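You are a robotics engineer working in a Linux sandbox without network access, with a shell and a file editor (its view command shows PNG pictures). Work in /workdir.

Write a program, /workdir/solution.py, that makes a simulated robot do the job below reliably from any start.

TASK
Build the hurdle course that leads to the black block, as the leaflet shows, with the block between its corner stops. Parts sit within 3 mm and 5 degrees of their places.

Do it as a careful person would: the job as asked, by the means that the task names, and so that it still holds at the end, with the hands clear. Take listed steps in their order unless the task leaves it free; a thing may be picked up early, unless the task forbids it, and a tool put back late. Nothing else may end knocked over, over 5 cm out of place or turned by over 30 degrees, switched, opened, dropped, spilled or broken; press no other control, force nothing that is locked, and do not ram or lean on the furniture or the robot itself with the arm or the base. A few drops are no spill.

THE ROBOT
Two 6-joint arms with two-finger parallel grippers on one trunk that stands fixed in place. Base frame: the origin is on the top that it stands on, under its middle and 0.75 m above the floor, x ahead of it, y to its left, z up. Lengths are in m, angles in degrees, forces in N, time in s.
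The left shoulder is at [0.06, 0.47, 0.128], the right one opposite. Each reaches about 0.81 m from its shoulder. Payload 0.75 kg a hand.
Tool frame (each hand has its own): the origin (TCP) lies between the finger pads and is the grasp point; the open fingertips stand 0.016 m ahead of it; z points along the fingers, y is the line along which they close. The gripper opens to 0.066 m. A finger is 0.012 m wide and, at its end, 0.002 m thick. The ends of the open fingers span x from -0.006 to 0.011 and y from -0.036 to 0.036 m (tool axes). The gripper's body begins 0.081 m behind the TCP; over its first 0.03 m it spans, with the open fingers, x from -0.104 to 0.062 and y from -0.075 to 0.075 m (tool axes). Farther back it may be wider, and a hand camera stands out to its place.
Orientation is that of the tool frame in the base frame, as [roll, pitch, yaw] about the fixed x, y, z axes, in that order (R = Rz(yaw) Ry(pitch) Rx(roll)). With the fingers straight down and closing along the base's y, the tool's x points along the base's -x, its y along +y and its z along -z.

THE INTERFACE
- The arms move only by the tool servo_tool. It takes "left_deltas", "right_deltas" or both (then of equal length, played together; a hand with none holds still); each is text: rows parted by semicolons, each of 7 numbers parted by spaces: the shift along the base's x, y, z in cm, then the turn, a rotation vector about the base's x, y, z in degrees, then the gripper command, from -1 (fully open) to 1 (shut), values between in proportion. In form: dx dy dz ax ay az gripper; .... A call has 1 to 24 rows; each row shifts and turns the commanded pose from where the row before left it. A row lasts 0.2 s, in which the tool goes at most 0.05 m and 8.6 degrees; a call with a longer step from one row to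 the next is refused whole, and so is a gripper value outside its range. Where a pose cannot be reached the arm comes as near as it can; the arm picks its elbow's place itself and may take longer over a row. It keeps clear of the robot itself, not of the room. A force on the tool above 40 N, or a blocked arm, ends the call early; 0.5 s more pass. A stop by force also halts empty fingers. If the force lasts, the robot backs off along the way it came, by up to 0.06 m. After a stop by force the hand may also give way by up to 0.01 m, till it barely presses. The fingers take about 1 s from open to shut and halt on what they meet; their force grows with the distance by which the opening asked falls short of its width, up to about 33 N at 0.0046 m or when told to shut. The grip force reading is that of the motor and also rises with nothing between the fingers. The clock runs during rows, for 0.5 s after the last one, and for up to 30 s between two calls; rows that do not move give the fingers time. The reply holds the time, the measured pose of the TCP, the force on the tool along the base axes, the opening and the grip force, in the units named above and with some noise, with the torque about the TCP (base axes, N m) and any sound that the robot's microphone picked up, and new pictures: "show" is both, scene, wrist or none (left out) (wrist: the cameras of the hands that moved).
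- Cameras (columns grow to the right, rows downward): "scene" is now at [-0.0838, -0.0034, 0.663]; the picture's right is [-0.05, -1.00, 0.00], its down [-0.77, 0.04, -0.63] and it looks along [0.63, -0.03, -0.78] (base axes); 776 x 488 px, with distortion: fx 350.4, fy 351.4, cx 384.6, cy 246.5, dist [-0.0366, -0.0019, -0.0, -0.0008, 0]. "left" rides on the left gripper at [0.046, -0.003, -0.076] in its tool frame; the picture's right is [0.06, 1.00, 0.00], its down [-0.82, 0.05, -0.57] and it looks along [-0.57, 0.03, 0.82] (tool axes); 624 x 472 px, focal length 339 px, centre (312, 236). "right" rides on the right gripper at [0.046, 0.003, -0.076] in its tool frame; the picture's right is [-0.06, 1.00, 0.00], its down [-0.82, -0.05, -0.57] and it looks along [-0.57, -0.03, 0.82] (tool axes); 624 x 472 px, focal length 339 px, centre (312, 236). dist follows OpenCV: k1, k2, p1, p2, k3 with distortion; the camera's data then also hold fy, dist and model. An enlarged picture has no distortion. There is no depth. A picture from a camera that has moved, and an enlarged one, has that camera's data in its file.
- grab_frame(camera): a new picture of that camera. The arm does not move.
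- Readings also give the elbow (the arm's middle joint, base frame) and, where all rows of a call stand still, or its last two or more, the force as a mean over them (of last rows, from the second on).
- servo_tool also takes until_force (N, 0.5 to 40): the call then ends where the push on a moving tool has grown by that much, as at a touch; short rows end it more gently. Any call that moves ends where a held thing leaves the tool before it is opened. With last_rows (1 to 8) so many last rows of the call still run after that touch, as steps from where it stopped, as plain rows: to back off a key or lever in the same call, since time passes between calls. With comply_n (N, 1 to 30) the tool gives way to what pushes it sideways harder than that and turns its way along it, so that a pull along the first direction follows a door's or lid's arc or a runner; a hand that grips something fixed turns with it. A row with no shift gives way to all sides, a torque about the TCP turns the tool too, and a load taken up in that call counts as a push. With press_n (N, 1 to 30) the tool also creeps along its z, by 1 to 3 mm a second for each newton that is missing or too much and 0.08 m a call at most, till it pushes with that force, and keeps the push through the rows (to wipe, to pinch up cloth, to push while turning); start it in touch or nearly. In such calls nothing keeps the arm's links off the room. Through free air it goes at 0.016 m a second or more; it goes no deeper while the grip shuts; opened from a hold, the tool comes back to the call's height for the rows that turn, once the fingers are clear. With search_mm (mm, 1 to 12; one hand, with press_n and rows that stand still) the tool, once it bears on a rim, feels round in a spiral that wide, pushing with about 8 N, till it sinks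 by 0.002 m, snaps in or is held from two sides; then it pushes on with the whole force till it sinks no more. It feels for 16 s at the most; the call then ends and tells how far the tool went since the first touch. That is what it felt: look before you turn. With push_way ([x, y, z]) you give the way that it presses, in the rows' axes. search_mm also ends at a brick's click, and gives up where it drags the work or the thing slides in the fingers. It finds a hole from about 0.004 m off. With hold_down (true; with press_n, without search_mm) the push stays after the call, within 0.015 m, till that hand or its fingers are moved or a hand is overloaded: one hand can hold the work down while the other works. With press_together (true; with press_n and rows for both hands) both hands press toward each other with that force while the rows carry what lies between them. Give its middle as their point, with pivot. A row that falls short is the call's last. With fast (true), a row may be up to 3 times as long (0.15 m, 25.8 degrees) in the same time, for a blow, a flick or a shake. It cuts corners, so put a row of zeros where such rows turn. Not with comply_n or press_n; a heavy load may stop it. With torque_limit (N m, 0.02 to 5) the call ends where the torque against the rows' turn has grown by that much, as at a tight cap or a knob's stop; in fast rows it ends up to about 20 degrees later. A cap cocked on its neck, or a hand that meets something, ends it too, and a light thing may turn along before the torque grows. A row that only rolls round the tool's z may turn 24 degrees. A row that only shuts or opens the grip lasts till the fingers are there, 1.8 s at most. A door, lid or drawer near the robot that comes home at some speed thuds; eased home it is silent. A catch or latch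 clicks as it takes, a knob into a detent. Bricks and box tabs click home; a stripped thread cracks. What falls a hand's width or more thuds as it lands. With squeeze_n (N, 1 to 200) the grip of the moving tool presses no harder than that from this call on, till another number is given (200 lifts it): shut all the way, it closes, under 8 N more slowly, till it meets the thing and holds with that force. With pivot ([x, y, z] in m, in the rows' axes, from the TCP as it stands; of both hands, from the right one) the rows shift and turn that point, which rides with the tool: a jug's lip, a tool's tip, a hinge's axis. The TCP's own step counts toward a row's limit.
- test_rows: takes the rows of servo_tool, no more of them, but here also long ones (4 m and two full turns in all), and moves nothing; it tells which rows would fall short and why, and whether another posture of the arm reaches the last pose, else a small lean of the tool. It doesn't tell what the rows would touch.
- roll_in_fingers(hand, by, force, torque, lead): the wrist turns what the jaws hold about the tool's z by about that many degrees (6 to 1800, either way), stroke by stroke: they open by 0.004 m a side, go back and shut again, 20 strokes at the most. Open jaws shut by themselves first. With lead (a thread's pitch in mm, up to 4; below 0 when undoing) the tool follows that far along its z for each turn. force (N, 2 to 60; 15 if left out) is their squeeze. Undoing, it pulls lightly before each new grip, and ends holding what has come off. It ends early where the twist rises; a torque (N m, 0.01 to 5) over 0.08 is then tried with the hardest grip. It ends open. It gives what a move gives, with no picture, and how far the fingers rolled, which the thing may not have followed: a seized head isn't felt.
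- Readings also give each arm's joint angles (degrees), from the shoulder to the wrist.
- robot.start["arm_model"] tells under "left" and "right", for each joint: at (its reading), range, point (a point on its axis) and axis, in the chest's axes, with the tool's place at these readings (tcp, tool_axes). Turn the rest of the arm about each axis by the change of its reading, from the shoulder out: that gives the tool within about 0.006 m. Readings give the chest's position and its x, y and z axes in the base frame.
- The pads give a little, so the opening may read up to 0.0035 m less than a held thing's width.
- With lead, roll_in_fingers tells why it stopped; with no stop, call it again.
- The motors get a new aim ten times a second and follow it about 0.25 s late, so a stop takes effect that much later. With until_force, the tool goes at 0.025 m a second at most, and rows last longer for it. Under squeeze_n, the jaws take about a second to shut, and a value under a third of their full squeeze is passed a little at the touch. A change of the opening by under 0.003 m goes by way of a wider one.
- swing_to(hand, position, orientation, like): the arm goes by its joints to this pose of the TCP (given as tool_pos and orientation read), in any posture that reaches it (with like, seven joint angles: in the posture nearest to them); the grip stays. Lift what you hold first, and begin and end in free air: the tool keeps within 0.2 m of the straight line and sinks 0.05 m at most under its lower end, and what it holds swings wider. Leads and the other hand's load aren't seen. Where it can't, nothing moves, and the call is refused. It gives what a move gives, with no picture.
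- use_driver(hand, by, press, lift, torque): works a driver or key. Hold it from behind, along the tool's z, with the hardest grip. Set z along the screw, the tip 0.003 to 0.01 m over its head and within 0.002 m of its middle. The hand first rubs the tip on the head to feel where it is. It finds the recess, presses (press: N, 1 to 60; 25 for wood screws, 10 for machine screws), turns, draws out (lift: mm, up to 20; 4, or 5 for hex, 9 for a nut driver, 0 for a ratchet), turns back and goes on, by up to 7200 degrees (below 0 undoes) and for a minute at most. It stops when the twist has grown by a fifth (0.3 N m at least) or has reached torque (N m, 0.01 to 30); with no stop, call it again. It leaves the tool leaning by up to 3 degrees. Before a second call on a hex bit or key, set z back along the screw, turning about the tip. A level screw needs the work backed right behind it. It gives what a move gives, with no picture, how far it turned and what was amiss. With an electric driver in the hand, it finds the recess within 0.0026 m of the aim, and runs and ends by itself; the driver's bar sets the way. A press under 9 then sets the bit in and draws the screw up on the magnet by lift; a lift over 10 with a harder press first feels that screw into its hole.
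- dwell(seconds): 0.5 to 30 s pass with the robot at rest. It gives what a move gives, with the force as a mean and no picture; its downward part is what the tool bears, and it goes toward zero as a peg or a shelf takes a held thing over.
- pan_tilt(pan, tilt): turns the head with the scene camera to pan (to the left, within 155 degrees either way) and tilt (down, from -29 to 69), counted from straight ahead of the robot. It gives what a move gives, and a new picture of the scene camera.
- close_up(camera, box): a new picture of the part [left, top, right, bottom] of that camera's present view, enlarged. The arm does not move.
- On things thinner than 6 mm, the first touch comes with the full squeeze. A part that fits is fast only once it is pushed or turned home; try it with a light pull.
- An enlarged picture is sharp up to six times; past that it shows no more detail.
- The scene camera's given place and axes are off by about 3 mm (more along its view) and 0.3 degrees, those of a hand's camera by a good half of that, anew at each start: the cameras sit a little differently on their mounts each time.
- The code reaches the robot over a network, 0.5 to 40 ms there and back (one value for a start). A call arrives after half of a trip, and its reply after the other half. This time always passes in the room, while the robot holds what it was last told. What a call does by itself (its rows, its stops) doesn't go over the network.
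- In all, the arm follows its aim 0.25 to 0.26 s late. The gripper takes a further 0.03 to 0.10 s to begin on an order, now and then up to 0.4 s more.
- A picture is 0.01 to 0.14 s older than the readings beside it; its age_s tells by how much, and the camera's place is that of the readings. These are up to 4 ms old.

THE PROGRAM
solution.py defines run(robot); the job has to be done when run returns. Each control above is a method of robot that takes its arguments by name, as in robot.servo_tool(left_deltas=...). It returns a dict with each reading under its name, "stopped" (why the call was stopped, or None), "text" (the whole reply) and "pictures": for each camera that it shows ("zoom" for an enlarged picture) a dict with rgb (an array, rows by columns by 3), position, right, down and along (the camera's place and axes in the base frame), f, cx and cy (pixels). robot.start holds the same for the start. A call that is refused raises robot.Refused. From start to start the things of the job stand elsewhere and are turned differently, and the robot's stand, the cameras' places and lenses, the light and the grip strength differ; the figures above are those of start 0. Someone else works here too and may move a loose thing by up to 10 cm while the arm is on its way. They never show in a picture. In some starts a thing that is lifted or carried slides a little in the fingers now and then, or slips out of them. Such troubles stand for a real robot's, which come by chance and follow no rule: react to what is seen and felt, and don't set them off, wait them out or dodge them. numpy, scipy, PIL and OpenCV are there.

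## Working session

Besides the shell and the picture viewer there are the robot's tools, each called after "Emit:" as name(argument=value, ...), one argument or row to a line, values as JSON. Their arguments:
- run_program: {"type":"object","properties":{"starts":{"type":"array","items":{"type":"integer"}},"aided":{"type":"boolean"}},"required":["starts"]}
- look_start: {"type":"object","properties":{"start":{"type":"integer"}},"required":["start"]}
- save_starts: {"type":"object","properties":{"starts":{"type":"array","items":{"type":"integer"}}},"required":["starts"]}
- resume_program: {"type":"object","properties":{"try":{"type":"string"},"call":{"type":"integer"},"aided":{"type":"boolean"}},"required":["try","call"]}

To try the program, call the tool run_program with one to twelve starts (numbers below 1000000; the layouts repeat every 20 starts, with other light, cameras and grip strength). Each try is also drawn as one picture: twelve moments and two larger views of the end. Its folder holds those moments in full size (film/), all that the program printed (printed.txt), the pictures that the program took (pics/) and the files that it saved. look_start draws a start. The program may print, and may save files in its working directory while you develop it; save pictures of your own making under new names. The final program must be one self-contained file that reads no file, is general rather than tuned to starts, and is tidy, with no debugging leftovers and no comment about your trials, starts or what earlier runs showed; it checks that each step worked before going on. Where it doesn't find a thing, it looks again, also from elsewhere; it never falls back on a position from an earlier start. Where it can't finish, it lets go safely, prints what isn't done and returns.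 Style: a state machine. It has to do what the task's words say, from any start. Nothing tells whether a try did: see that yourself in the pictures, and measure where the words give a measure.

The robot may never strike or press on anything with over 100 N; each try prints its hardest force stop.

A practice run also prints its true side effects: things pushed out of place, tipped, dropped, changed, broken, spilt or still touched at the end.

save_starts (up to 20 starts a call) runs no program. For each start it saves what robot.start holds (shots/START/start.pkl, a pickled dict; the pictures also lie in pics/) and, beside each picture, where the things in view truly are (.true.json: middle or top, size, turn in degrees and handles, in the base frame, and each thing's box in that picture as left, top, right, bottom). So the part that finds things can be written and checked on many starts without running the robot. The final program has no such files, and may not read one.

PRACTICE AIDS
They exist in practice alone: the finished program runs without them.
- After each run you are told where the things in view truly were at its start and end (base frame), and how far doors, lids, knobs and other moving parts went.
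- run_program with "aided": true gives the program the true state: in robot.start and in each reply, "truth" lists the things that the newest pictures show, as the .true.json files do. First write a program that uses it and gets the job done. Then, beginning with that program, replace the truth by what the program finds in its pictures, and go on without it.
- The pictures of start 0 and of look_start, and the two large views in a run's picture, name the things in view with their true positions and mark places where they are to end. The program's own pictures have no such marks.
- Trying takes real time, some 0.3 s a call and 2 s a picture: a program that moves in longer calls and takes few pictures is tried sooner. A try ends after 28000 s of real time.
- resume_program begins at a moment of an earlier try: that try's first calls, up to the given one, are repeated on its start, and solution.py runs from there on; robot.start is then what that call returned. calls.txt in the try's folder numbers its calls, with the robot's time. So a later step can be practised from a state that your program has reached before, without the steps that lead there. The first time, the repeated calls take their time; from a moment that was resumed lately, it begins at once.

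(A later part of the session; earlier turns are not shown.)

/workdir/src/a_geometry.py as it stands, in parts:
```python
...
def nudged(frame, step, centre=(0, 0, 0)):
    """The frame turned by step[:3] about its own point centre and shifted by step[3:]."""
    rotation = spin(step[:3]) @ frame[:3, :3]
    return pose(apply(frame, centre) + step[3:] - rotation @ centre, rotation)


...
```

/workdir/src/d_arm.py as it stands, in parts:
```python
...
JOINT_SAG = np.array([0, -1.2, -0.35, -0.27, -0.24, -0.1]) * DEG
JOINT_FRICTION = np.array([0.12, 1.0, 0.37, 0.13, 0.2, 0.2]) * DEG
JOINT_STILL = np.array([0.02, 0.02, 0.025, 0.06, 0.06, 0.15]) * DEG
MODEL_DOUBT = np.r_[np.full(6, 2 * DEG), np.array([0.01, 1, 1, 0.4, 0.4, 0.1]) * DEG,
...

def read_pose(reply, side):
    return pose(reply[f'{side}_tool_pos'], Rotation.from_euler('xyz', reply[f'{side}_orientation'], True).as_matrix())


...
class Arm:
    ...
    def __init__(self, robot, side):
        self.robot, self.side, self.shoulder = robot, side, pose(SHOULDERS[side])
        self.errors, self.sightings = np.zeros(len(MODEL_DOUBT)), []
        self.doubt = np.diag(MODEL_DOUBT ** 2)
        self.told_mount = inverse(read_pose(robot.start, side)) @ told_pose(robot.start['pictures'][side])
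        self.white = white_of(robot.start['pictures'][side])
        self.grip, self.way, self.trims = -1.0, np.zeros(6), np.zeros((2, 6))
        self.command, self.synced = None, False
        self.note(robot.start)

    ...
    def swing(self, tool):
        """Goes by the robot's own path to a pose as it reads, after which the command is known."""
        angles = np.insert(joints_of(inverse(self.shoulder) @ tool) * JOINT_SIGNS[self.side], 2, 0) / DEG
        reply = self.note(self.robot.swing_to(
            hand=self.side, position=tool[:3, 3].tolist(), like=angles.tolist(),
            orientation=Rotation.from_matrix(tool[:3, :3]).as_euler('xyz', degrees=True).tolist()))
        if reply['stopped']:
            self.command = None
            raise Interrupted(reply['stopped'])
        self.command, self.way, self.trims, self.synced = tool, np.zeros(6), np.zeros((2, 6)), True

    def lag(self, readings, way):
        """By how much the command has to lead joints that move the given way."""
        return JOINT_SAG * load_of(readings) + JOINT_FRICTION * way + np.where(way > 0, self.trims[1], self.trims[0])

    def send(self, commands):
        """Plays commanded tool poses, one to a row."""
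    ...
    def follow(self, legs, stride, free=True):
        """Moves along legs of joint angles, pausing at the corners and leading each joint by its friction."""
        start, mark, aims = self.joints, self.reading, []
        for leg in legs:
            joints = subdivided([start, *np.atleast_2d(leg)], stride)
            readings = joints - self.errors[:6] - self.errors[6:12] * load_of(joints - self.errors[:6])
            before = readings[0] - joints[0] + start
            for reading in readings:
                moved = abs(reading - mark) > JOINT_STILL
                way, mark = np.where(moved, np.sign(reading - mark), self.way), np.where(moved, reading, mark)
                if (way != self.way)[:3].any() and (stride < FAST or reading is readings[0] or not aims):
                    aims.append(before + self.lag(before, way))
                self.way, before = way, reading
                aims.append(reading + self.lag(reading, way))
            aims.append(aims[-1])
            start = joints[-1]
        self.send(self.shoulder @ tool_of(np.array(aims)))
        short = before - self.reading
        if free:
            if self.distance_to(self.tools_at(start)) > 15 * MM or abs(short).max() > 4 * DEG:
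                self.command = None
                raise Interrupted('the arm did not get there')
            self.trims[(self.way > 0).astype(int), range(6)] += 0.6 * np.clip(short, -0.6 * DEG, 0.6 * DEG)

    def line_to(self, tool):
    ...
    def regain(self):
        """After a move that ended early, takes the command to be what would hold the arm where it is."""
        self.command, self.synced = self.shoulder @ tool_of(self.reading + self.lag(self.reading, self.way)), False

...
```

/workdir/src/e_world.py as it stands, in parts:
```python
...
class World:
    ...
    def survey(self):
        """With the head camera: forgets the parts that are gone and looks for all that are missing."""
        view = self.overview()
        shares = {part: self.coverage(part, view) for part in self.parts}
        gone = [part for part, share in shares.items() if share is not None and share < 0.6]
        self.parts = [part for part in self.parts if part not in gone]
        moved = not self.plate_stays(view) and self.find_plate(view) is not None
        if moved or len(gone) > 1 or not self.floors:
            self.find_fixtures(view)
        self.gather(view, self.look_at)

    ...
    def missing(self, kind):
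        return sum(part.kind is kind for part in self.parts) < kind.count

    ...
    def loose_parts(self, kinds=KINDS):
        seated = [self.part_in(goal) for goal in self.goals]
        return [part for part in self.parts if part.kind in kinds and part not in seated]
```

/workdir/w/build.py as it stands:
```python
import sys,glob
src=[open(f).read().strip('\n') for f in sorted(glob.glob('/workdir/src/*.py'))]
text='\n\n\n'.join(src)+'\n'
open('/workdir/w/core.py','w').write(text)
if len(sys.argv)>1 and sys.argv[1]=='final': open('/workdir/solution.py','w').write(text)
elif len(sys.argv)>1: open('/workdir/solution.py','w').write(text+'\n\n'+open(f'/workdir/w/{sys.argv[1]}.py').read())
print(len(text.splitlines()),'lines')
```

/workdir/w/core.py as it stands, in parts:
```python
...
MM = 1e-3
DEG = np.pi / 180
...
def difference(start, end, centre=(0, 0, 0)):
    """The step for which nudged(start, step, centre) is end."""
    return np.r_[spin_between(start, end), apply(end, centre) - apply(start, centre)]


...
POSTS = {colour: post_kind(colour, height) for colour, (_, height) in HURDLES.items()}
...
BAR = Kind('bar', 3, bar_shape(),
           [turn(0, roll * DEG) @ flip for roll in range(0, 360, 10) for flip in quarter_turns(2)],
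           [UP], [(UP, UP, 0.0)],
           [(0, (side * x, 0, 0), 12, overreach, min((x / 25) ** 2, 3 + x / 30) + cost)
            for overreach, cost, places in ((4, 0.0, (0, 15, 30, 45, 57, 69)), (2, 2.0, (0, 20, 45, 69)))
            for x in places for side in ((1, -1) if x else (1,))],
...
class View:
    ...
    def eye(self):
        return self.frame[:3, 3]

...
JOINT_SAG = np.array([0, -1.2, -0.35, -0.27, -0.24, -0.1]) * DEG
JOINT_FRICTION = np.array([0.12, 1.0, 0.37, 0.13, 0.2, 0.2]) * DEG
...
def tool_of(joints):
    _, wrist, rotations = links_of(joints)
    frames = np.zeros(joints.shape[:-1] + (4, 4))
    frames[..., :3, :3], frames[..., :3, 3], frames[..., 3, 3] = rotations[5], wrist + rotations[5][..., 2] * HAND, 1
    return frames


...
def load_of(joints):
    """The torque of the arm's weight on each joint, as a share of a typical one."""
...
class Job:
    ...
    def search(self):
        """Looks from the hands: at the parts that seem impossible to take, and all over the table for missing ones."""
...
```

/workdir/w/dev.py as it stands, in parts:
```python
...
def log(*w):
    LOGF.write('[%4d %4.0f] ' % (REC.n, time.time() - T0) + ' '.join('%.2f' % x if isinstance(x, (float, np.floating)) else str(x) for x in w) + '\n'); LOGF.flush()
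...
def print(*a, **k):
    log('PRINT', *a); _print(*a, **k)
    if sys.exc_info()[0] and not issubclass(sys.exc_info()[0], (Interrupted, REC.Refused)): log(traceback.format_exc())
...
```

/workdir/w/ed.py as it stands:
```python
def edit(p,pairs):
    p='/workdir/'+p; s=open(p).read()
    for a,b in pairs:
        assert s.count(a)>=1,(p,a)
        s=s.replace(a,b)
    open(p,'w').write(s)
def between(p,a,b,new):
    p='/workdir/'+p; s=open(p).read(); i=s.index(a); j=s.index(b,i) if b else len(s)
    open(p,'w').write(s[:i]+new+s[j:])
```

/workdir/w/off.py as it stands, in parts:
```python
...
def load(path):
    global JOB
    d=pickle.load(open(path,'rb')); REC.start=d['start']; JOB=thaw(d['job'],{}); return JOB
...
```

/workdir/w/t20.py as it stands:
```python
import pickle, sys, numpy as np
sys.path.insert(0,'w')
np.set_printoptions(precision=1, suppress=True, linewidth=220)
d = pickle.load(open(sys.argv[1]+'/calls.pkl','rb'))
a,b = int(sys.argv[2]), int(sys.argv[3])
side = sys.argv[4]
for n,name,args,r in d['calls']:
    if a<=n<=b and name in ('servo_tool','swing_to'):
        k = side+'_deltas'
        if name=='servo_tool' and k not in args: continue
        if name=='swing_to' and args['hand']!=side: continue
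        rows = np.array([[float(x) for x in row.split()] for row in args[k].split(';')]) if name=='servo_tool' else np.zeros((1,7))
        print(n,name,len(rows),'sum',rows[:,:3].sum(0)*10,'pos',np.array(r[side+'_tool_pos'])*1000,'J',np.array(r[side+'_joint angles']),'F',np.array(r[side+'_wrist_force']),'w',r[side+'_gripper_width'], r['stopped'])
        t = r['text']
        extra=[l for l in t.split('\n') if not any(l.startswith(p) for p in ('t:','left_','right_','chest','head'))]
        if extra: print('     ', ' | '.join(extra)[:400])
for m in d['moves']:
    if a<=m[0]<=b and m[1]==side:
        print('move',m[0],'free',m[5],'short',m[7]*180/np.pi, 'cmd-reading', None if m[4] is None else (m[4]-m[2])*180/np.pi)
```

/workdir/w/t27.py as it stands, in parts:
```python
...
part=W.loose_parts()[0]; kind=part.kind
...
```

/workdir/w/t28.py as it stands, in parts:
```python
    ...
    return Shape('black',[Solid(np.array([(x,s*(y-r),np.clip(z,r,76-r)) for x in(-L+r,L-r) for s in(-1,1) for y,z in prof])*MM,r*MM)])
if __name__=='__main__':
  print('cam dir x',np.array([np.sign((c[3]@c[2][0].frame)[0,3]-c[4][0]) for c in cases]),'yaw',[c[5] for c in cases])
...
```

```bash
cd /workdir && python w/t20.py runs/027_start129 772 781 left | grep -v "joints allow" | cut -c1-200; python w/t20.py runs/027_start129 872 879 left | grep -v "joints allow" | cut -c1-200; python - <<'E'
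import pickle,numpy as np
d=pickle.load(open('/workdir/runs/027_start129/calls.pkl','rb'))
for n,name,a,r in d['calls']:
    if n in (775,776,777,874,875,876): print(n,a['left_deltas'][:700].replace(';','\n    '))
E
```

```text
772 servo_tool 24 sum [ 385.2 -452.1  -77.7] pos [475.9 264.8 203.9] J [26.7 21.4  0.  65.2 -1.1 93.6 37.4] F [-14.5   7.2  -6.1] w 0.0661 None
773 servo_tool 12 sum [-147.4 -229.7  -67. ] pos [330.8  33.3 140.6] J [58.6 33.   0.  58.4 -1.1 88.4 55.1] F [ 3.7 -3.7  4.6] w 0.0661 None
775 servo_tool 2 sum [ 0.7  0.4 -8.7] pos [331.3  34.1 131.4] J [58.6 33.2  0.  59.7 -1.4 87.2 55.2] F [ 2.3 -3.6  5. ] w 0.0281 None
776 servo_tool 3 sum [  0.3  -0.2 -10.1] pos [331.4  33.7 122.8] J [58.7 33.4  0.  61.1 -1.4 85.5 55.3] F [ 2.  -2.7  4.9] w 0.0281 None
777 servo_tool 4 sum [  8.1   4.9 -14.9] pos [338.2  36.1 106.2] J [57.9 34.5  0.  62.3 -1.3 83.6 55.3] F [ 0.3 -2.4  3.5] w 0.0281 None
778 servo_tool 2 sum [0. 0. 0.] pos [338.2  36.2 105.7] J [57.9 34.5  0.  62.4 -1.3 83.6 55.3] F [ 0.1 -0.6  3.8] w 0.0281 None
779 servo_tool 6 sum [ 6.3  3.1 55.4] pos [344.3  40.5 134.4] J [57.  34.3  0.  57.2 -1.3 89.4 55.3] F [ 0.3 -2.9 -5.3] w 0.0281 None
780 servo_tool 24 sum [ 11.6 619.2 112.5] pos [366.5 660.1 265.2] J [-30.8   0.6   0.   82.3  -1.8  97.    5.4] F [10.6  6.9  6. ] w 0.0281 None
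781 servo_tool 10 sum [-266.4   55.6   12.5] pos [ 94.5 718.3 283.8] J [-80.6 -20.1   0.   99.9  -2.   99.5 -23.3] F [ 3.  10.3  5.6] w 0.0281 None
move 773 free True short [ 0.1  0.5 -0.5  0.2  0.6 -0.2] cmd-reading [-0.3 -0.1 -0.7  0.1  0.6 -0.2]
move 775 free True short [ 0.   0.1 -0.1  0.   0.   0. ] cmd-reading [-0.4 -0.2 -0.6  0.2  0.4 -0.2]
move 776 free True short [ 0.   0.1  0.1  0.  -0.1  0.1] cmd-reading [-0.4 -0.1 -0.5  0.2  0.3 -0.1]
move 777 free False short [-0.8 -0.6  0.9  0.1 -0.6  0. ] cmd-reading [-0.1 -0.8  0.4  0.2 -0.2 -0.1]
move 779 free False short [-0.8 -0.4  0.   0.  -0.1  0. ] cmd-reading [-0.1 -3.  -0.9  0.2  0.4 -0.1]
move 781 free True short [ 0.4  0.4  0.2 -0.1 -0.   0.8] cmd-reading [ 1.1 -1.4 -0.3  0.   0.4  1. ]
872 servo_tool 22 sum [ 210.  -440.6 -155.2] pos [303.3 273.  130.6] J [ 39.9  -5.5   0.  115.4  -1.4  70.   79.9] F [ 1.3 -1.4  5.5] w 0.0659 None
874 servo_tool 2 sum [-1.9 -0.3 -7. ] pos [300.6 273.2 123.1] J [ 40.1  -5.2   0.  116.6  -1.4  68.7  80.7] F [ 2.1 -0.4  5.9] w 0.0338 None
875 servo_tool 2 sum [ 0.  -0.3 -9.4] pos [300.6 272.1 113.5] J [ 40.5  -4.2   0.  117.5  -1.7  67.1  81.3] F [1.8 0.1 5.4] w 0.0338 None
876 servo_tool 7 sum [  5.4   6.8 -50. ] pos [304.7 279.   62.2] J [ 38.9   0.3   0.  123.3  -1.8  56.7  81.2] F [ 2.7 -2.9  3.5] w 0.0338 None
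877 servo_tool 2 sum [0. 0. 0.] pos [304.5 279.6  61.2] J [ 38.9   0.3   0.  123.5  -1.8  56.5  81.2] F [ 1.5 -2.3  2.6] w 0.0338 None
878 servo_tool 10 sum [ 3.  -2.9 79.9] pos [306.9 278.9 128.3] J [ 38.8  -5.5   0.  115.8  -1.8  69.6  81.1] F [ 0.6 -0.1 -7.6] w 0.0338 None
879 servo_tool 22 sum [-216.7  440.7  148.4] pos [ 92.5 720.2 279.4] J [-80.8 -19.7   0.  100.4  -2.2  98.9 -23.1] F [ 1.9  2.7 -6.4] w 0.0338 None
move 872 free True short [-0.3 -0.4  0.1  0.1  0.4 -0.5] cmd-reading [-0.8 -0.5  0.2  0.2  0.5 -0.4]
move 874 free True short [-0.2 -0.1 -0.2  0.3  0.2 -0.5] cmd-reading [-1.  -0.4  0.   0.5  0.6 -0.8]
move 875 free True short [ 0.1 -0.3  0.2 -0.1 -0.2  0. ] cmd-reading [-0.8 -0.7  0.3  0.3  0.3 -0.5]
move 876 free False short [-1.4 -0.1 -0.1 -0.1  0.1  0.1] cmd-reading [-0.5 -0.7  0.1  0.2  0.5 -0.4]
move 878 free False short [-0.1 -0.3  0.   0.   0.6 -0.2] cmd-reading [-0.9 -2.4 -0.9  0.3  1.  -0.7]
move 879 free True short [ 0.1 -0.  -0.3 -0.4  0.5  1. ] cmd-reading [ 0.9 -1.9 -1.3 -0.2  0.8  1.2]
775 0.0716 0.0444 -0.8719 0.3623 -0.2090 -0.0081 0.1515
    0.0000 0.0000 0.0000 0.0000 0.0000 0.0000 0.1515
776 0.0057 -0.0090 -0.5019 0.0012 -0.0009 -0.0273 0.1515
    0.0204 -0.0153 -0.5062 0.0048 -0.0124 -0.0247 0.1515
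    0.0000 0.0000 0.0000 0.0000 0.0000 0.0000 0.1515
777 0.0043 -0.0072 -0.7164 0.0108 0.0102 -0.0424 0.1515
    0.7950 0.4990 0.0000 -0.0000 -0.0000 1.0447 0.1515
    0.0139 0.0010 -0.7770 0.0566 0.0395 -0.0585 0.1515
    0.0000 0.0000 0.0000 0.0000 0.0000 0.0000 0.1515
874 -0.1869 -0.0319 -0.6975 0.1474 -0.0983 0.6050 -0.0303
    0.0000 0.0000 0.0000 0.0000 0.0000 0.0000 -0.0303
875 -0.0000 -0.0265 -0.9361 0.1101 -0.1258 0.0437 -0.0303
    0.0000 0.0000 0.0000 0.0000 0.0000 0.0000 -0.0303
876 0.5572 0.6573 -0.0252 0.0890 0.0741 1.5947 -0.0303
    0.0019 0.0032 -0.9934 -0.0649 -0.0186 -0.0381 -0.0303
    -0.0026 0.0056 -0.9953 -0.0644 -0.0136 -0.0370 -0.0303
    -0.0030 0.0049 -0.9952 -0.0660 -0.0119 -0.0361 -0.0303
    -0.0033 0.0041 -0.9951 -0.0676 -0.0103 -0.0350 -0.0303
    -0.0063 0.0056 -0.9949 -0.0692 -0.0087 -0.0337 -0.0303
    0.0000 0.0000 0.0000 0.0000 0.0000 0.0000 -0.0303
```

```bash
cd /workdir && cat > w/t31.py <<'E'
import pickle,glob,numpy as np
src=''.join(open('/workdir/src/%s.py'%f).read() for f in ('a_geometry','b_kit','c_vision','d_arm')); exec(src)
np.set_printoptions(precision=2,suppress=True,linewidth=200)
SEQ=[]
for d in sorted(glob.glob('/workdir/runs/02[12347]_*')):
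    D=pickle.load(open(d+'/calls.pkl','rb')); calls={c[0]:c for c in D['calls']}
    for side in('left','right'):
        seq=[];last=0
        for n,s,reading,way,cmd,free,stride,short,tool in D['moves']:
            if s!=side: continue
            rows=0;swung=False
            for k in range(last+1,n+1):
                c=calls.get(k)
                if not c: continue
                if c[1]=='swing_to' and c[2]['hand']==side: swung=True;rows=0
                if c[1]=='servo_tool' and side+'_deltas' in c[2]:
                    rows+=sum(any(abs(float(x))>0 for x in r.split()[:6]) for r in c[2][side+'_deltas'].split(';'))
            last=n
            if cmd is None: continue
            lag=((cmd-reading+np.pi)%(2*np.pi)-np.pi)-JOINT_SAG*load_of(reading)
            r=calls[n][3]
            seq.append(dict(n=n,lag=lag/DEG,way=way,free=free,stride=stride,rows=rows,swung=swung,q=reading,short=short/DEG,w=r[side+'_gripper_width'],g=r[side+'_gripper_force'],run=d[-8:]))
        SEQ.append(seq)
pickle.dump(SEQ,open('/tmp/seq.pkl','wb'))
print(sum(map(len,SEQ)))
s=[x for x in SEQ if x and x[0]['run']=='start129'][0]
for m in s[-75:-35]: print(m['n'],m['rows'],int(m['free']),'way',m['way'][:3].astype(int),'lag-fr',m['lag']-JOINT_FRICTION/DEG*m['way'])
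E
python w/t31.py
```

```text
10225
590 6 0 way [ 1 -1  1] lag-fr [-0.42 -0.79  0.57 -0.41 -0.64  0.12]
595 29 1 way [ 1 -1 -1] lag-fr [ 0.67 -0.06 -0.5  -0.09  0.48  0.64]
714 29 1 way [-1  1 -1] lag-fr [-0.64 -0.09 -0.35 -0.05  0.28 -0.49]
718 29 1 way [ 1 -1  1] lag-fr [ 0.26 -0.19 -0.21 -0.12  0.43  0.44]
726 44 1 way [-1  1 -1] lag-fr [-0.23  0.24 -0.95 -0.12  0.92  0.1 ]
730 44 1 way [ 1 -1  1] lag-fr [ 0.54 -0.29  0.01 -0.06  0.44  0.64]
756 29 1 way [-1  1 -1] lag-fr [-0.18 -0.18 -0.09 -0.11  0.09 -0.17]
759 12 1 way [-1 -1  1] lag-fr [-0.36 -0.55 -0.12  0.05  0.28 -0.39]
763 46 1 way [-1  1 -1] lag-fr [-0.36 -0.23 -0.05 -0.09  0.12 -0.15]
767 43 1 way [ 1 -1  1] lag-fr [ 0.67 -0.22 -0.26  0.05  0.42  0.85]
773 34 1 way [-1  1  1] lag-fr [-0.23  0.3  -0.72  0.15  0.82 -0.03]
775 1 1 way [-1  1  1] lag-fr [-0.26  0.19 -0.62 -0.04  0.62  0.05]
776 2 1 way [-1  1  1] lag-fr [-0.23  0.29 -0.51 -0.05  0.55  0.12]
777 3 0 way [1 1 1] lag-fr [-0.22 -0.4   0.38  0.02  0.02  0.11]
779 5 0 way [ 1 -1 -1] lag-fr [-0.27 -0.67 -0.16 -0.02  0.2   0.11]
781 32 1 way [ 1 -1  1] lag-fr [ 0.93  0.08 -0.35 -0.11  0.3   0.76]
791 30 1 way [-1  1 -1] lag-fr [-0.58 -0.02 -0.6  -0.11  0.76 -0.46]
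795 15 1 way [-1 -1  1] lag-fr [-0.45 -0.49  0.01  0.13  0.22 -0.18]
798 31 1 way [ 1 -1  1] lag-fr [ 0.91 -0.25 -0.19 -0.06  0.54  0.75]
806 40 1 way [-1  1  1] lag-fr [-0.18 -0.38  0.08  0.1   0.37 -0.  ]
809 32 1 way [-1  1  1] lag-fr [-0.53 -0.03  0.03 -0.02  0.21 -0.19]
811 2 1 way [-1  1  1] lag-fr [-0.54 -0.   -0.32  0.14  0.59 -0.17]
812 1 1 way [-1  1  1] lag-fr [-0.54 -0.01 -0.27  0.2   0.52 -0.07]
813 6 0 way [-1  1  1] lag-fr [-0.42 -0.29  0.1  -0.07  0.37  0.05]
815 10 0 way [-1 -1 -1] lag-fr [-0.46 -0.58 -0.41  0.03  0.46 -0.02]
818 19 1 way [1 1 1] lag-fr [-0.7  -0.69  0.02  0.03  0.66 -0.44]
821 3 1 way [-1 -1  1] lag-fr [-0.74 -0.72  0.37  0.01  0.16 -0.38]
822 2 1 way [-1  1  1] lag-fr [-0.63 -0.84  0.34 -0.04  0.21 -0.59]
823 2 0 way [-1 -1  1] lag-fr [-0.59 -0.59  0.53  0.01  0.13 -0.28]
825 8 0 way [ 1 -1 -1] lag-fr [-0.55 -0.87  0.15 -0.02  0.14 -0.02]
828 20 1 way [ 1 -1 -1] lag-fr [ 0.68 -0.21 -0.54 -0.03  0.25  0.61]
835 30 1 way [-1  1 -1] lag-fr [-0.35 -0.29 -0.07  0.16  0.45  0.07]
839 30 1 way [ 1 -1  1] lag-fr [ 0.78 -0.4  -0.1  -0.18  0.16  1.08]
872 21 1 way [-1  1  1] lag-fr [-0.73 -0.79  0.17  0.24  0.76 -0.22]
874 1 1 way [-1  1  1] lag-fr [-0.87 -0.71 -0.03  0.25  0.79 -0.57]
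875 1 1 way [-1  1  1] lag-fr [-0.64 -0.99  0.24  0.06  0.52 -0.32]
876 6 0 way [1 1 1] lag-fr [-0.67 -1.02  0.01 -0.    0.72 -0.23]
878 9 0 way [-1 -1 -1] lag-fr [-0.82 -0.68 -0.21  0.11  0.8  -0.5 ]
879 21 1 way [ 1 -1 -1] lag-fr [ 0.79 -0.42 -0.55 -0.28  0.68  0.99]
885 20 1 way [-1  1  1] lag-fr [-0.71 -0.98 -0.18  0.11  0.7  -0.1 ]
```

```bash
cd /workdir && cat > w/t32.py <<'E'
import pickle,glob,numpy as np
src=''.join(open('/workdir/src/%s.py'%f).read() for f in ('a_geometry','b_kit','c_vision','d_arm')); exec(src)
np.set_printoptions(precision=2,suppress=True,linewidth=200)
SEQ=[s for s in pickle.load(open('/tmp/seq.pkl','rb')) if s]
def jac(q):
    T=tool_of(q); return np.array([difference(T,tool_of(q+d)) for d in np.eye(6)*1e-6]).T/1e-6
for s in SEQ:
    pw=np.zeros(6)
    for m in s:
        m['J']=jac(m['q']); m['Ji']=np.linalg.inv(m['J']); m['y']=m['lag']*DEG-JOINT_FRICTION*m['way']; m['load']=load_of(m['q'])
        m['flip']=(m['way']!=pw); pw=m['way']
        m['ok']=m['free'] or (m['stride']>5*MM and m['g']<8)   # no contact expected
def report(name,E):
    out=name
    M=[m for s in SEQ for m in s]; C=np.array([(m['J']@e)[3:] for m,e in zip(M,E)])/MM
    for lab,sel in (('long',lambda m:m['free'] and m['rows']>12),('short',lambda m:m['ok'] and m['rows']<=12 and not m['flip'][0]),('short+waistflip',lambda m:m['ok'] and m['rows']<=12 and m['flip'][0])):
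        k=np.array([sel(m) for m in M]); h=np.hypot(C[k,0],C[k,1])
        out+=' | %s %d xy rms %.2f p95 %.1f p99 %.1f z %.2f'%(lab,k.sum(),np.sqrt((h**2).mean()),*np.percentile(h,(95,99)),C[k,2].std())
    print(out)
def v0():
    E=[]
    for s in SEQ:
        t=np.zeros((2,6))
        for m in s:
            if m['swung']: t[:]=0
            i=(m['way']>0).astype(int); e=m['y']-t[i,range(6)]; E.append(e)
            if m['free']: t[i,range(6)]+=0.6*np.clip(e,-.6*DEG,.6*DEG)
    return E
def v1(g,gl):
    E=[]
    for s in SEQ:
        o=np.zeros(6)
        for m in s:
            if m['swung']: o[:]=0
            e=m['y']-m['Ji']@o; E.append(e)
            if m['free']: o+=(gl if m['rows']>12 else g)*m['J']@np.clip(e,-DEG,DEG)
    return E
def kf(p,full=False):
    qr,qt,*rest=p; R=np.diag((np.array(rest[:6])*DEG)**2); PF=np.array(rest[6:12])*DEG; PS=np.array(rest[12:18])*DEG
    E=[];ll=0;X=[]
    for s in SEQ:
        x=np.zeros(18); P=np.diag(np.r_[np.zeros(6),PF,PS]**2)
        for m in s:
            if m['swung']: x[:6]=0;P[:6]=0;P[:,:6]=0
            P[range(6),range(6)]+=m['rows']*np.repeat([qr*DEG,qt*MM],3)**2
            H=np.hstack([m['Ji'],np.diag(m['way']),np.diag(m['load'])]); e=m['y']-H@x; E.append(e)
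            if m['free']:
                S=H@P@H.T+R; Si=np.linalg.inv(S); K=P@H.T@Si; x=x+K@e; P=P-K@H@P; d=e@Si@e; ll+=np.linalg.slogdet(S)[1]+14*np.log1p(d/8)
        X.append(x)
    return (E,ll,np.array(X)) if full else ll
if __name__=='__main__':
    report('now',v0())
    for g,gl in ((.6,.6),(.5,.8),(.3,.6)): report('v1 %.1f %.1f'%(g,gl),v1(g,gl))
    p=[.05,.4,.08,.25,.2,.1,.2,.2, .05,.2,.1,.05,.1,.1, .01,.3,.2,.1,.1,.05]
    E,ll,X=kf(p,True); report('kf',E); print(ll,'fr',X[:,6:12].mean(0)/DEG,X[:,6:12].std(0)/DEG,'sag',X[:,12:].mean(0)/DEG,X[:,12:].std(0)/DEG,'off',np.sqrt((X[:,:3]**2).mean(0))/DEG,np.sqrt((X[:,3:6]**2).mean(0))/MM)
E
time python w/t32.py
```

```text
now | long 2568 xy rms 2.17 p95 4.0 p99 5.9 z 2.40 | short 3424 xy rms 1.23 p95 2.3 p99 3.3 z 1.77 | short+waistflip 2789 xy rms 1.69 p95 3.3 p99 4.8 z 2.01
v1 0.6 0.6 | long 2568 xy rms 1.64 p95 3.0 p99 4.1 z 2.33 | short 3424 xy rms 1.04 p95 1.9 p99 2.5 z 1.81 | short+waistflip 2789 xy rms 1.19 p95 2.2 p99 2.8 z 1.98
v1 0.5 0.8 | long 2568 xy rms 1.70 p95 3.1 p99 4.3 z 2.36 | short 3424 xy rms 1.06 p95 2.0 p99 2.6 z 1.83 | short+waistflip 2789 xy rms 1.22 p95 2.2 p99 2.9 z 2.01
v1 0.3 0.6 | long 2568 xy rms 1.61 p95 3.0 p99 4.0 z 2.20 | short 3424 xy rms 1.05 p95 1.9 p99 2.5 z 1.79 | short+waistflip 2789 xy rms 1.17 p95 2.1 p99 2.8 z 1.94
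kf | long 2568 xy rms 1.75 p95 3.2 p99 4.3 z 2.07 | short 3424 xy rms 1.06 p95 2.0 p99 2.6 z 1.78 | short+waistflip 2789 xy rms 1.19 p95 2.1 p99 2.9 z 1.91
-449828.0064281504 fr [ 0.01 -0.06 -0.01 -0.04 -0.   -0.06] [0.02 0.07 0.04 0.02 0.04 0.02] sag [ 0.    0.01  0.   -0.    0.06  0.  ] [0.   0.07 0.04 0.05 0.03 0.01] off [0.16 0.18 0.17] [1.63 1.3  1.76]
real	0m7.531s
user	0m7.634s
sys	0m0.060s
```

```bash
cd /workdir && cat > w/t33.py <<'E'
__name__='x'
exec(open('/workdir/w/t32.py').read())
for g,gl in ((0,0),(.1,.2),(.2,.3),(.2,.45),(.3,.45),(.35,.35),(.4,.4)): report('v1 %.2f %.2f'%(g,gl),v1(g,gl))
E=np.array(v1(.3,.4))/DEG; M=[m for s in SEQ for m in s]
ok=np.array([m['free'] and not (m['w']>.045 and m['w']<.053 and m['g']>8) for m in M])
W=np.array([m['way'] for m in M]);L=np.array([m['load'] for m in M]);long=np.array([m['rows']>12 for m in M]);FL=np.array([m['flip'] for m in M])
for j in range(6):
    for lab,k in (('long',ok&long),('short',ok&~long)):
        A=np.c_[np.ones(len(M)),W[:,j],L[:,j],W[:,j]*abs(L[:,j]),W[:,j]*FL[:,j]][k]; c=np.linalg.lstsq(A,E[k,j],rcond=None)[0]
        print(j,lab,'1,way,load,way*|load|,way*flip',c,'rms %.2f -> %.2f'%(E[k,j].std(),(E[k,j]-A@c).std()),'load',L[k,j].mean().round(2),L[k,j].std().round(2))
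E
python w/t33.py
```

```text
v1 0.00 0.00 | long 2568 xy rms 1.84 p95 3.4 p99 4.6 z 1.97 | short 3424 xy rms 1.74 p95 3.0 p99 4.0 z 2.09 | short+waistflip 2789 xy rms 1.66 p95 3.0 p99 3.8 z 2.08
v1 0.10 0.20 | long 2568 xy rms 1.49 p95 2.8 p99 3.7 z 1.95 | short 3424 xy rms 1.08 p95 2.0 p99 2.6 z 1.83 | short+waistflip 2789 xy rms 1.13 p95 2.0 p99 2.6 z 1.90
v1 0.20 0.30 | long 2568 xy rms 1.52 p95 2.8 p99 3.8 z 2.05 | short 3424 xy rms 1.05 p95 1.9 p99 2.5 z 1.78 | short+waistflip 2789 xy rms 1.13 p95 2.0 p99 2.7 z 1.89
v1 0.20 0.45 | long 2568 xy rms 1.55 p95 2.9 p99 3.9 z 2.10 | short 3424 xy rms 1.06 p95 1.9 p99 2.6 z 1.79 | short+waistflip 2789 xy rms 1.15 p95 2.1 p99 2.8 z 1.91
v1 0.30 0.45 | long 2568 xy rms 1.56 p95 2.9 p99 3.9 z 2.15 | short 3424 xy rms 1.03 p95 1.9 p99 2.5 z 1.77 | short+waistflip 2789 xy rms 1.15 p95 2.1 p99 2.7 z 1.91
v1 0.35 0.35 | long 2568 xy rms 1.55 p95 2.9 p99 3.9 z 2.15 | short 3424 xy rms 1.02 p95 1.9 p99 2.4 z 1.77 | short+waistflip 2789 xy rms 1.14 p95 2.1 p99 2.7 z 1.91
v1 0.40 0.40 | long 2568 xy rms 1.56 p95 3.0 p99 3.9 z 2.19 | short 3424 xy rms 1.02 p95 1.9 p99 2.5 z 1.77 | short+waistflip 2789 xy rms 1.15 p95 2.1 p99 2.7 z 1.92
0 long 1,way,load,way*|load|,way*flip [-0.01  0.02  0.    0.    0.02] rms 0.23 -> 0.23 load 0.0 0.0
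0 short 1,way,load,way*|load|,way*flip [0.   0.02 0.   0.   0.01] rms 0.12 -> 0.11 load 0.0 0.0
1 long 1,way,load,way*|load|,way*flip [-0.29 -0.45  0.31  0.4   0.07] rms 0.32 -> 0.29 load 0.74 0.33
1 short 1,way,load,way*|load|,way*flip [ 0.07 -0.42 -0.08  0.44 -0.02] rms 0.24 -> 0.21 load 0.94 0.26
2 long 1,way,load,way*|load|,way*flip [-0.33  0.09  0.31 -0.1   0.06] rms 0.43 -> 0.43 load 0.99 0.06
2 short 1,way,load,way*|load|,way*flip [-0.13  0.13  0.11 -0.12 -0.01] rms 0.29 -> 0.29 load 0.95 0.08
3 long 1,way,load,way*|load|,way*flip [-0.   -0.07  0.05  0.09  0.02] rms 0.24 -> 0.23 load -0.02 0.37
3 short 1,way,load,way*|load|,way*flip [ 0.01 -0.02  0.02  0.05 -0.  ] rms 0.18 -> 0.18 load -0.0 0.4
4 long 1,way,load,way*|load|,way*flip [-0.01 -0.04  0.11 -0.07 -0.  ] rms 0.38 -> 0.37 load 0.21 0.31
4 short 1,way,load,way*|load|,way*flip [ 0.02  0.03  0.04 -0.07  0.01] rms 0.27 -> 0.26 load 0.24 0.36
5 long 1,way,load,way*|load|,way*flip [ 0.   -0.02  0.17 -0.01 -0.  ] rms 0.30 -> 0.30 load 0.03 0.14
5 short 1,way,load,way*|load|,way*flip [-0.01 -0.05  0.02 -0.05  0.03] rms 0.24 -> 0.23 load 0.05 0.2
```

```bash
cd /workdir && python - <<'E'
import sys; sys.path.insert(0,'/workdir/w')
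from ed import *
edit('src/d_arm.py',[('''JOINT_FRICTION = np.array([0.12, 1.0, 0.37, 0.13, 0.2, 0.2]) * DEG
''','''JOINT_FRICTION = np.array([0.14, 0.57, 0.37, 0.13, 0.18, 0.16]) * DEG
LOAD_FRICTION = np.array([0, 0.43, 0, 0, 0, 0]) * DEG
'''),
('''        self.grip, self.way, self.trims = -1.0, np.zeros(6), np.zeros((2, 6))
        self.command, self.synced = None, False
''','''        self.grip, self.way, self.command, self.synced = -1.0, np.zeros(6), None, False
'''),
('self.command, self.way, self.trims, self.synced = tool, np.zeros(6), np.zeros((2, 6)), True','self.command, self.way, self.synced = tool, np.zeros(6), True'),
('''    def lag(self, readings, way):
        """By how much the command has to lead joints that move the given way."""
        return JOINT_SAG * load_of(readings) + JOINT_FRICTION * way + np.where(way > 0, self.trims[1], self.trims[0])

''',''),
('''def read_pose(reply, side):''','''def leading(readings, way):
    """The command that brings the joints to these readings against their weight and, going that way, their friction."""
    load = load_of(readings)
    return readings + JOINT_SAG * load + (JOINT_FRICTION + LOAD_FRICTION * abs(load)) * way


def read_pose(reply, side):'''),
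('aims.append(before + self.lag(before, way))','aims.append(leading(before, way))'),
('aims.append(reading + self.lag(reading, way))','aims.append(leading(reading, way))'),
('''        """Moves along legs of joint angles, pausing at the corners and leading each joint by its friction."""''',
'''        """Moves along legs of joint angles, pausing at the corners and leading each joint by its friction.
        In free air, a share of what the arm falls short by is put down to a drift of the command."""'''),
('''            self.trims[(self.way > 0).astype(int), range(6)] += 0.6 * np.clip(short, -0.6 * DEG, 0.6 * DEG)
''','''            drift = difference(tool_of(self.reading + short.clip(-DEG, DEG)), tool_of(self.reading))
            self.command = nudged(self.command, 0.4 * drift)
'''),
('self.shoulder @ tool_of(self.reading + self.lag(self.reading, self.way)), False','self.shoulder @ tool_of(leading(self.reading, self.way)), False')])
edit('src/e_world.py',[('''        """With the head camera: forgets the parts that are gone and looks for all that are missing."""''',
'''        """With the head camera: forgets the parts that are gone and looks for all that are missing.
        A post of the course that doesn't show may be hidden by a bar that isn't accounted for."""'''),
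('''        self.parts = [part for part in self.parts if part not in gone]
''','''        if self.missing(BAR) or any(part.kind is BAR for part in gone):
            gone = [part for part in gone if part.kind not in POSTS.values() or part in self.loose_parts()]
        self.parts = [part for part in self.parts if part not in gone]
''')])
E
grep -n "trims\|\.lag(" src/*.py w/dev.py; awk 'length>120' src/*.py; grep -n -A12 "^def nudged\|^def difference" src/a_geometry.py
```

```text
76:def nudged(frame, step, centre=(0, 0, 0)):
77-    """The frame turned by step[:3] about its own point centre and shifted by step[3:]."""
78-    rotation = spin(step[:3]) @ frame[:3, :3]
79-    return pose(apply(frame, centre) + step[3:] - rotation @ centre, rotation)
80-
81-
82:def difference(start, end, centre=(0, 0, 0)):
83-    """The step for which nudged(start, step, centre) is end."""
84-    return np.r_[spin_between(start, end), apply(end, centre) - apply(start, centre)]
85-
86-
87-def shifted(frame, shift):
88-    return pose(shift) @ frame
89-
90-
91-def upright_turn(direction):
92-    """The smallest turn that makes a direction point up."""
93-    direction = unit(np.asarray(direction, float))
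94-    axis = np.cross(direction, UP)
```

```bash
cd /workdir && python - <<'E'
import glob,re,numpy as np
np.set_printoptions(precision=1,suppress=True,linewidth=200)
fin={l.split()[0]:l for l in open('/tmp/fin.txt')}
A=[]
for d in sorted(glob.glob('runs/02[123]_*')):
    n=d.split('start')[1]; c={}
    for l in open(d+'/log.txt'):
        m=re.search(r'check bar on the (\w+) .* mm\[([^]]*)\]',l)
        if m: c[m.group(1)]=float(m.group(2).split()[0])
    t=[float(x) for x in re.search(r'bars x \[([^]]*)\]',fin[n]).group(1).split()]
    A+=list(zip([c['blue'],c['yellow'],c['green']],t))
A=np.array(A); e=A[:,0]-A[:,1]; print('check-truth',e.mean().round(2),e.std().round(2),abs(e).max(),'truth',A[:,1].mean().round(2),A[:,1].std().round(2))
E
python w/build.py dev
```

```text
check-truth -0.09 0.4 1.0 truth 0.45 0.8
2371 lines
```

Emit:
run_program(
  starts=[132,134,136,137,138,139],
  aided=false,
)

```text
start 132: the program ran to its end; ended at 1204 s after 773 calls; force stops 0; side effects: none; picture: runs/028_start132/film.png
truly, at the start (base frame, m): corner stop middle [0.414, -0.187, 0.023], turned -87.0 degrees; corner stop middle [0.418, -0.25, 0.023], turned -87.0 degrees; corner stop middle [0.421, -0.314, 0.023], turned -87.0 degrees; block middle [0.427, 0.134, 0.038], turned -171.0 degrees; hurdle post middle [0.364, 0.496, 0.067], turned -88.0 degrees; hurdle post middle [0.294, 0.493, 0.067], turned -88.0 degrees; striped bar middle [0.247, -0.435, 0.012], turned -7.0 degrees; hurdle post middle [0.368, 0.411, 0.053], turned -88.0 degrees; hurdle post middle [0.298, 0.408, 0.053], turned -88.0 degrees; hurdle post middle [0.182, 0.362, 0.038], turned 72.0 degrees; hurdle post middle [0.403, 0.391, 0.038], turned -11.0 degrees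; striped bar middle [0.488, -0.103, 0.006], turned -167.0 degrees; start cone middle [0.396, -0.084, 0.023], turned -119.0 degrees; course plate middle [0.28, 0.05, 0.009], turned -90.0 degrees; cardboard obstacle middle [0.569, -0.021, 0.1], turned -89.0 degrees; cardboard flap middle [0.571, -0.143, 0.064], turned to -0.0 degrees (shut 0.0, open 150.0)
truly, at the end (base frame, m): corner stop middle [0.331, -0.083, 0.021], turned 91.0 degrees; corner stop middle [0.229, -0.034, 0.021], turned -90.0 degrees; corner stop middle [0.332, -0.034, 0.021], turned -177.0 degrees; corner stop middle [0.229, -0.083, 0.021], turned -3.0 degrees; block middle [0.282, -0.06, 0.056], turned -91.0 degrees; hurdle post middle [0.221, 0.026, 0.065], turned -90.0 degrees; hurdle post middle [0.339, 0.026, 0.065], turned -90.0 degrees; striped bar middle [0.281, 0.086, 0.096], turned -90.0 degrees; hurdle post middle [0.339, 0.086, 0.051], turned -90.0 degrees; hurdle post middle [0.221, 0.086, 0.051], turned -90.0 degrees; striped bar middle [0.281, 0.146, 0.068], turned 90.0 degrees; hurdle post middle [0.339, 0.146, 0.037], turned 90.0 degrees; hurdle post middle [0.221, 0.146, 0.037], turned -90.0 degrees; striped bar middle [0.279, 0.026, 0.124], turned -90.0 degrees; start cone middle [0.28, 0.192, 0.03], turned -91.0 degrees
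truly, parts that move: cardboard flap turns from 0 (shut) to 150 (open) degrees: -0 at the start, -0 to -0 on the way, -0 at the end
The block does not sit right.
The fingers did not get hold of the start cone.
The fingers did not get hold of the start cone.

start 134: the program ran to its end; ended at 1060 s after 723 calls; force stops 0; side effects: none; picture: runs/028_start134/film.png
truly, at the start (base frame, m): corner stop middle [0.418, -0.193, 0.023], turned -90.0 degrees; corner stop middle [0.418, -0.256, 0.023], turned -90.0 degrees; corner stop middle [0.418, -0.32, 0.023], turned -90.0 degrees; corner stop middle [0.393, -0.401, 0.018], turned 80.0 degrees; block middle [0.441, -0.038, 0.038], turned -92.0 degrees; hurdle post middle [0.38, 0.466, 0.067], turned -92.0 degrees; hurdle post middle [0.31, 0.468, 0.067], turned -92.0 degrees; striped bar middle [0.516, -0.285, 0.006], turned 137.0 degrees; hurdle post middle [0.378, 0.381, 0.053], turned -92.0 degrees; hurdle post middle [0.308, 0.383, 0.053], turned -92.0 degrees; striped bar middle [0.212, -0.254, 0.014], turned -177.0 degrees; hurdle post middle [0.247, 0.441, 0.038], turned 152.0 degrees; hurdle post middle [0.431, 0.039, 0.03], turned -35.0 degrees; striped bar middle [0.231, -0.424, 0.013], turned 36.0 degrees; start cone middle [0.48, -0.381, 0.023], turned -35.0 degrees; course plate middle [0.28, 0.05, 0.009], turned -90.0 degrees
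truly, at the end (base frame, m): corner stop middle [0.229, -0.033, 0.021], turned -89.0 degrees; corner stop middle [0.331, -0.034, 0.021], turned -180.0 degrees; corner stop middle [0.229, -0.083, 0.021], turned 1.0 degrees; corner stop middle [0.331, -0.083, 0.021], turned 91.0 degrees; block middle [0.279, -0.058, 0.056], turned 90.0 degrees; hurdle post middle [0.339, 0.026, 0.065], turned -90.0 degrees; hurdle post middle [0.221, 0.026, 0.065], turned -90.0 degrees; striped bar middle [0.28, 0.146, 0.068], turned 90.0 degrees; hurdle post middle [0.339, 0.086, 0.051], turned -90.0 degrees; hurdle post middle [0.221, 0.086, 0.051], turned -90.0 degrees; striped bar middle [0.28, 0.026, 0.124], turned 90.0 degrees; hurdle post middle [0.221, 0.146, 0.037], turned 90.0 degrees; hurdle post middle [0.339, 0.146, 0.037], turned -90.0 degrees; striped bar middle [0.279, 0.086, 0.096], turned -90.0 degrees; start cone middle [0.28, 0.192, 0.03], turned -179.0 degrees
truly, parts that move: cardboard flap turns from 0 (shut) to 150 (open) degrees: -0 at the start, -0 to -0 on the way, -0 at the end

start 136: the program ran to its end; ended at 1214 s after 837 calls; force stops 0; side effects: none; picture: runs/028_start136/film.png
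truly, at the start (base frame, m): corner stop middle [0.418, -0.243, 0.023], turned -90.0 degrees; corner stop middle [0.418, -0.306, 0.023], turned -90.0 degrees; corner stop middle [0.418, -0.37, 0.023], turned -90.0 degrees; corner stop middle [0.418, -0.433, 0.023], turned -90.0 degrees; block middle [0.441, 0.062, 0.038], turned 29.0 degrees; hurdle post middle [0.378, 0.428, 0.067], turned -95.0 degrees; hurdle post middle [0.308, 0.434, 0.067], turned -95.0 degrees; striped bar middle [0.297, -0.18, 0.006], turned 87.0 degrees; hurdle post middle [0.37, 0.343, 0.053], turned -95.0 degrees; hurdle post middle [0.3, 0.349, 0.053], turned -95.0 degrees; striped bar middle [0.437, -0.145, 0.01], turned 149.0 degrees; hurdle post middle [0.218, 0.423, 0.038], turned 106.0 degrees; hurdle post middle [0.25, 0.324, 0.038], turned 31.0 degrees; striped bar middle [0.316, -0.488, 0.006], turned 84.0 degrees; start cone middle [0.349, -0.419, 0.031], turned -15.0 degrees; drink bottle cap middle [0.581, -0.464, 0.228], turned -65.0 degrees
truly, at the end (base frame, m): corner stop middle [0.229, -0.084, 0.021], turned -90.0 degrees; corner stop middle [0.331, -0.084, 0.021], turned 180.0 degrees; corner stop middle [0.229, -0.132, 0.021], turned 0.0 degrees; block middle [0.28, -0.107, 0.056], turned -90.0 degrees; hurdle post middle [0.339, -0.024, 0.065], turned -90.0 degrees; hurdle post middle [0.221, -0.024, 0.065], turned -90.0 degrees; striped bar middle [0.28, -0.024, 0.124], turned 90.0 degrees; hurdle post middle [0.339, 0.036, 0.051], turned -90.0 degrees; hurdle post middle [0.221, 0.036, 0.051], turned -90.0 degrees; striped bar middle [0.28, 0.036, 0.096], turned 90.0 degrees; hurdle post middle [0.339, 0.096, 0.037], turned 90.0 degrees; hurdle post middle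 [0.221, 0.096, 0.037], turned -90.0 degrees; striped bar middle [0.281, 0.096, 0.068], turned -90.0 degrees; start cone middle [0.28, 0.142, 0.03], turned 0.0 degrees
truly, parts that move: cardboard flap turns from 0 (shut) to 150 (open) degrees: -0 at the start, -0 to -0 on the way, -0 at the end; right table drawer slides from 0 (shut) to 330 (open) mm: 0 at the start, 0 to 0 on the way, 0 at the end
The bar on the green posts does not sit right.
The bar on the blue posts does not sit right.

start 137: the program ran to its end; ended at 967 s after 678 calls; force stops 0; side effects: none; picture: runs/028_start137/film.png
truly, at the start (base frame, m): corner stop middle [0.468, -0.193, 0.023], turned -90.0 degrees; corner stop middle [0.468, -0.256, 0.023], turned -90.0 degrees; corner stop middle [0.468, -0.32, 0.023], turned -90.0 degrees; corner stop middle [0.538, -0.448, 0.007], turned 162.0 degrees; block middle [0.484, -0.041, 0.038], turned -2.0 degrees; hurdle post middle [0.469, 0.457, 0.067], turned -90.0 degrees; hurdle post middle [0.399, 0.458, 0.067], turned -90.0 degrees; striped bar middle [0.299, -0.13, 0.006], turned -87.0 degrees; hurdle post middle [0.468, 0.372, 0.053], turned -90.0 degrees; hurdle post middle [0.398, 0.373, 0.053], turned -90.0 degrees; striped bar middle [0.569, -0.261, 0.01], turned -102.0 degrees; hurdle post middle [0.308, 0.335, 0.038], turned -20.0 degrees; hurdle post middle [0.435, 0.285, 0.038], turned -168.0 degrees; striped bar middle [0.277, -0.374, 0.014], turned -55.0 degrees; start cone middle [0.307, -0.459, 0.023], turned 97.0 degrees; course parts board middle [0.383, 0.373, 0.01], turned -90.0 degrees
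truly, at the end (base frame, m): corner stop middle [0.279, -0.033, 0.021], turned -91.0 degrees; corner stop middle [0.279, -0.082, 0.021], turned 1.0 degrees; corner stop middle [0.381, -0.033, 0.021], turned -180.0 degrees; corner stop middle [0.381, -0.083, 0.021], turned 90.0 degrees; block middle [0.33, -0.057, 0.056], turned -90.0 degrees; hurdle post middle [0.389, 0.026, 0.065], turned -90.0 degrees; hurdle post middle [0.271, 0.026, 0.065], turned -90.0 degrees; striped bar middle [0.331, 0.026, 0.124], turned -90.0 degrees; hurdle post middle [0.389, 0.086, 0.051], turned -90.0 degrees; hurdle post middle [0.271, 0.086, 0.051], turned -90.0 degrees; striped bar middle [0.331, 0.086, 0.096], turned -90.0 degrees; hurdle post middle [0.271, 0.146, 0.037], turned -90.0 degrees; hurdle post middle [0.389, 0.146, 0.037], turned 91.0 degrees; striped bar middle [0.33, 0.146, 0.068], turned -90.0 degrees; start cone middle [0.33, 0.192, 0.03], turned -89.0 degrees
truly, parts that move: cardboard flap turns from 0 (shut) to 150 (open) degrees: -0 at the start, -0 to -0 on the way, -0 at the end; right table drawer slides from 0 (shut) to 330 (open) mm: 0 at the start, 0 to 0 on the way, 0 at the end

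start 138: the program ran to its end; ended at 1090 s after 795 calls; force stops 0; side effects: none; picture: runs/028_start138/film.png
truly, at the start (base frame, m): corner stop middle [0.468, -0.193, 0.023], turned -90.0 degrees; corner stop middle [0.468, -0.256, 0.023], turned -90.0 degrees; corner stop middle [0.468, -0.32, 0.023], turned -90.0 degrees; corner stop middle [0.468, -0.431, 0.008], turned 1.0 degrees; block middle [0.49, 0.014, 0.038], turned -98.0 degrees; hurdle post middle [0.434, 0.479, 0.067], turned -86.0 degrees; hurdle post middle [0.364, 0.474, 0.067], turned -86.0 degrees; striped bar middle [0.521, -0.413, 0.006], turned 2.0 degrees; hurdle post middle [0.44, 0.394, 0.053], turned -86.0 degrees; hurdle post middle [0.37, 0.389, 0.053], turned -86.0 degrees; striped bar middle [0.401, -0.437, 0.012], turned 7.0 degrees; hurdle post middle [0.514, 0.097, 0.03], turned 8.0 degrees; hurdle post middle [0.495, 0.185, 0.03], turned 17.0 degrees; striped bar middle [0.303, -0.437, 0.012], turned -14.0 degrees; start cone middle [0.512, -0.126, 0.013], turned -77.0 degrees; course plate middle [0.33, 0.05, 0.009], turned -90.0 degrees
truly, at the end (base frame, m): corner stop middle [0.279, -0.033, 0.021], turned -89.0 degrees; corner stop middle [0.381, -0.033, 0.021], turned -180.0 degrees; corner stop middle [0.279, -0.083, 0.021], turned -2.0 degrees; block middle [0.33, -0.06, 0.056], turned -90.0 degrees; hurdle post middle [0.271, 0.026, 0.065], turned -90.0 degrees; hurdle post middle [0.389, 0.026, 0.065], turned -90.0 degrees; striped bar middle [0.331, 0.026, 0.124], turned -90.0 degrees; hurdle post middle [0.389, 0.086, 0.051], turned -90.0 degrees; hurdle post middle [0.271, 0.086, 0.051], turned -90.0 degrees; striped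 bar middle [0.331, 0.086, 0.096], turned 90.0 degrees; hurdle post middle [0.389, 0.146, 0.037], turned 90.0 degrees; hurdle post middle [0.271, 0.146, 0.037], turned -90.0 degrees; striped bar middle [0.33, 0.146, 0.068], turned -90.0 degrees; start cone middle [0.33, 0.192, 0.03], turned 93.0 degrees
truly, parts that move: cardboard flap turns from 0 (shut) to 150 (open) degrees: -0 at the start, -0 to -0 on the way, -0 at the end; right table drawer slides from 0 (shut) to 330 (open) mm: 0 at the start, 0 to 0 on the way, 0 at the end
The fingers did not get hold of the green post.

start 139: the program ran to its end; ended at 903 s after 653 calls; force stops 0; side effects: none; picture: runs/028_start139/film.png
truly, at the start (base frame, m): corner stop middle [0.461, -0.33, 0.023], turned -99.0 degrees; corner stop middle [0.451, -0.392, 0.023], turned -99.0 degrees; corner stop middle [0.442, -0.455, 0.023], turned -99.0 degrees; corner stop middle [0.46, -0.512, 0.015], turned 81.0 degrees; block middle [0.487, -0.169, 0.038], turned -50.0 degrees; hurdle post middle [0.455, 0.371, 0.067], turned -91.0 degrees; hurdle post middle [0.385, 0.373, 0.067], turned -91.0 degrees; striped bar middle [0.331, -0.302, 0.02], turned -99.0 degrees; hurdle post middle [0.453, 0.287, 0.053], turned -91.0 degrees; hurdle post middle [0.383, 0.288, 0.053], turned -91.0 degrees; striped bar middle [0.322, -0.357, 0.02], turned -99.0 degrees; hurdle post middle [0.301, 0.273, 0.038], turned -54.0 degrees; hurdle post middle [0.487, 0.251, 0.038], turned 25.0 degrees; striped bar middle [0.542, -0.436, 0.006], turned -177.0 degrees; start cone middle [0.346, -0.526, 0.031], turned 118.0 degrees; course plate middle [0.33, -0.05, 0.009], turned -90.0 degrees
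truly, at the end (base frame, m): corner stop middle [0.279, -0.133, 0.021], turned -89.0 degrees; corner stop middle [0.381, -0.133, 0.021], turned 180.0 degrees; corner stop middle [0.279, -0.183, 0.021], turned 0.0 degrees; block middle [0.331, -0.156, 0.056], turned -90.0 degrees; hurdle post middle [0.271, -0.074, 0.065], turned -90.0 degrees; hurdle post middle [0.389, -0.074, 0.065], turned -90.0 degrees; striped bar middle [0.33, -0.014, 0.096], turned -90.0 degrees; hurdle post middle [0.389, -0.014, 0.051], turned -90.0 degrees; hurdle post middle [0.271, -0.014, 0.051], turned -90.0 degrees; striped bar middle [0.33, 0.046, 0.068], turned -90.0 degrees; hurdle post middle [0.271, 0.046, 0.037], turned -90.0 degrees; hurdle post middle [0.389, 0.046, 0.037], turned -90.0 degrees; striped bar middle [0.329, -0.074, 0.124], turned 90.0 degrees; start cone middle [0.33, 0.092, 0.03], turned -90.0 degrees
truly, parts that move: right table drawer slides from 0 (shut) to 330 (open) mm: 0 at the start, 0 to 0 on the way, 0 at the end; cardboard flap turns from 0 (shut) to 150 (open) degrees: -0 at the start, -0 to -0 on the way, -0 at the end
```

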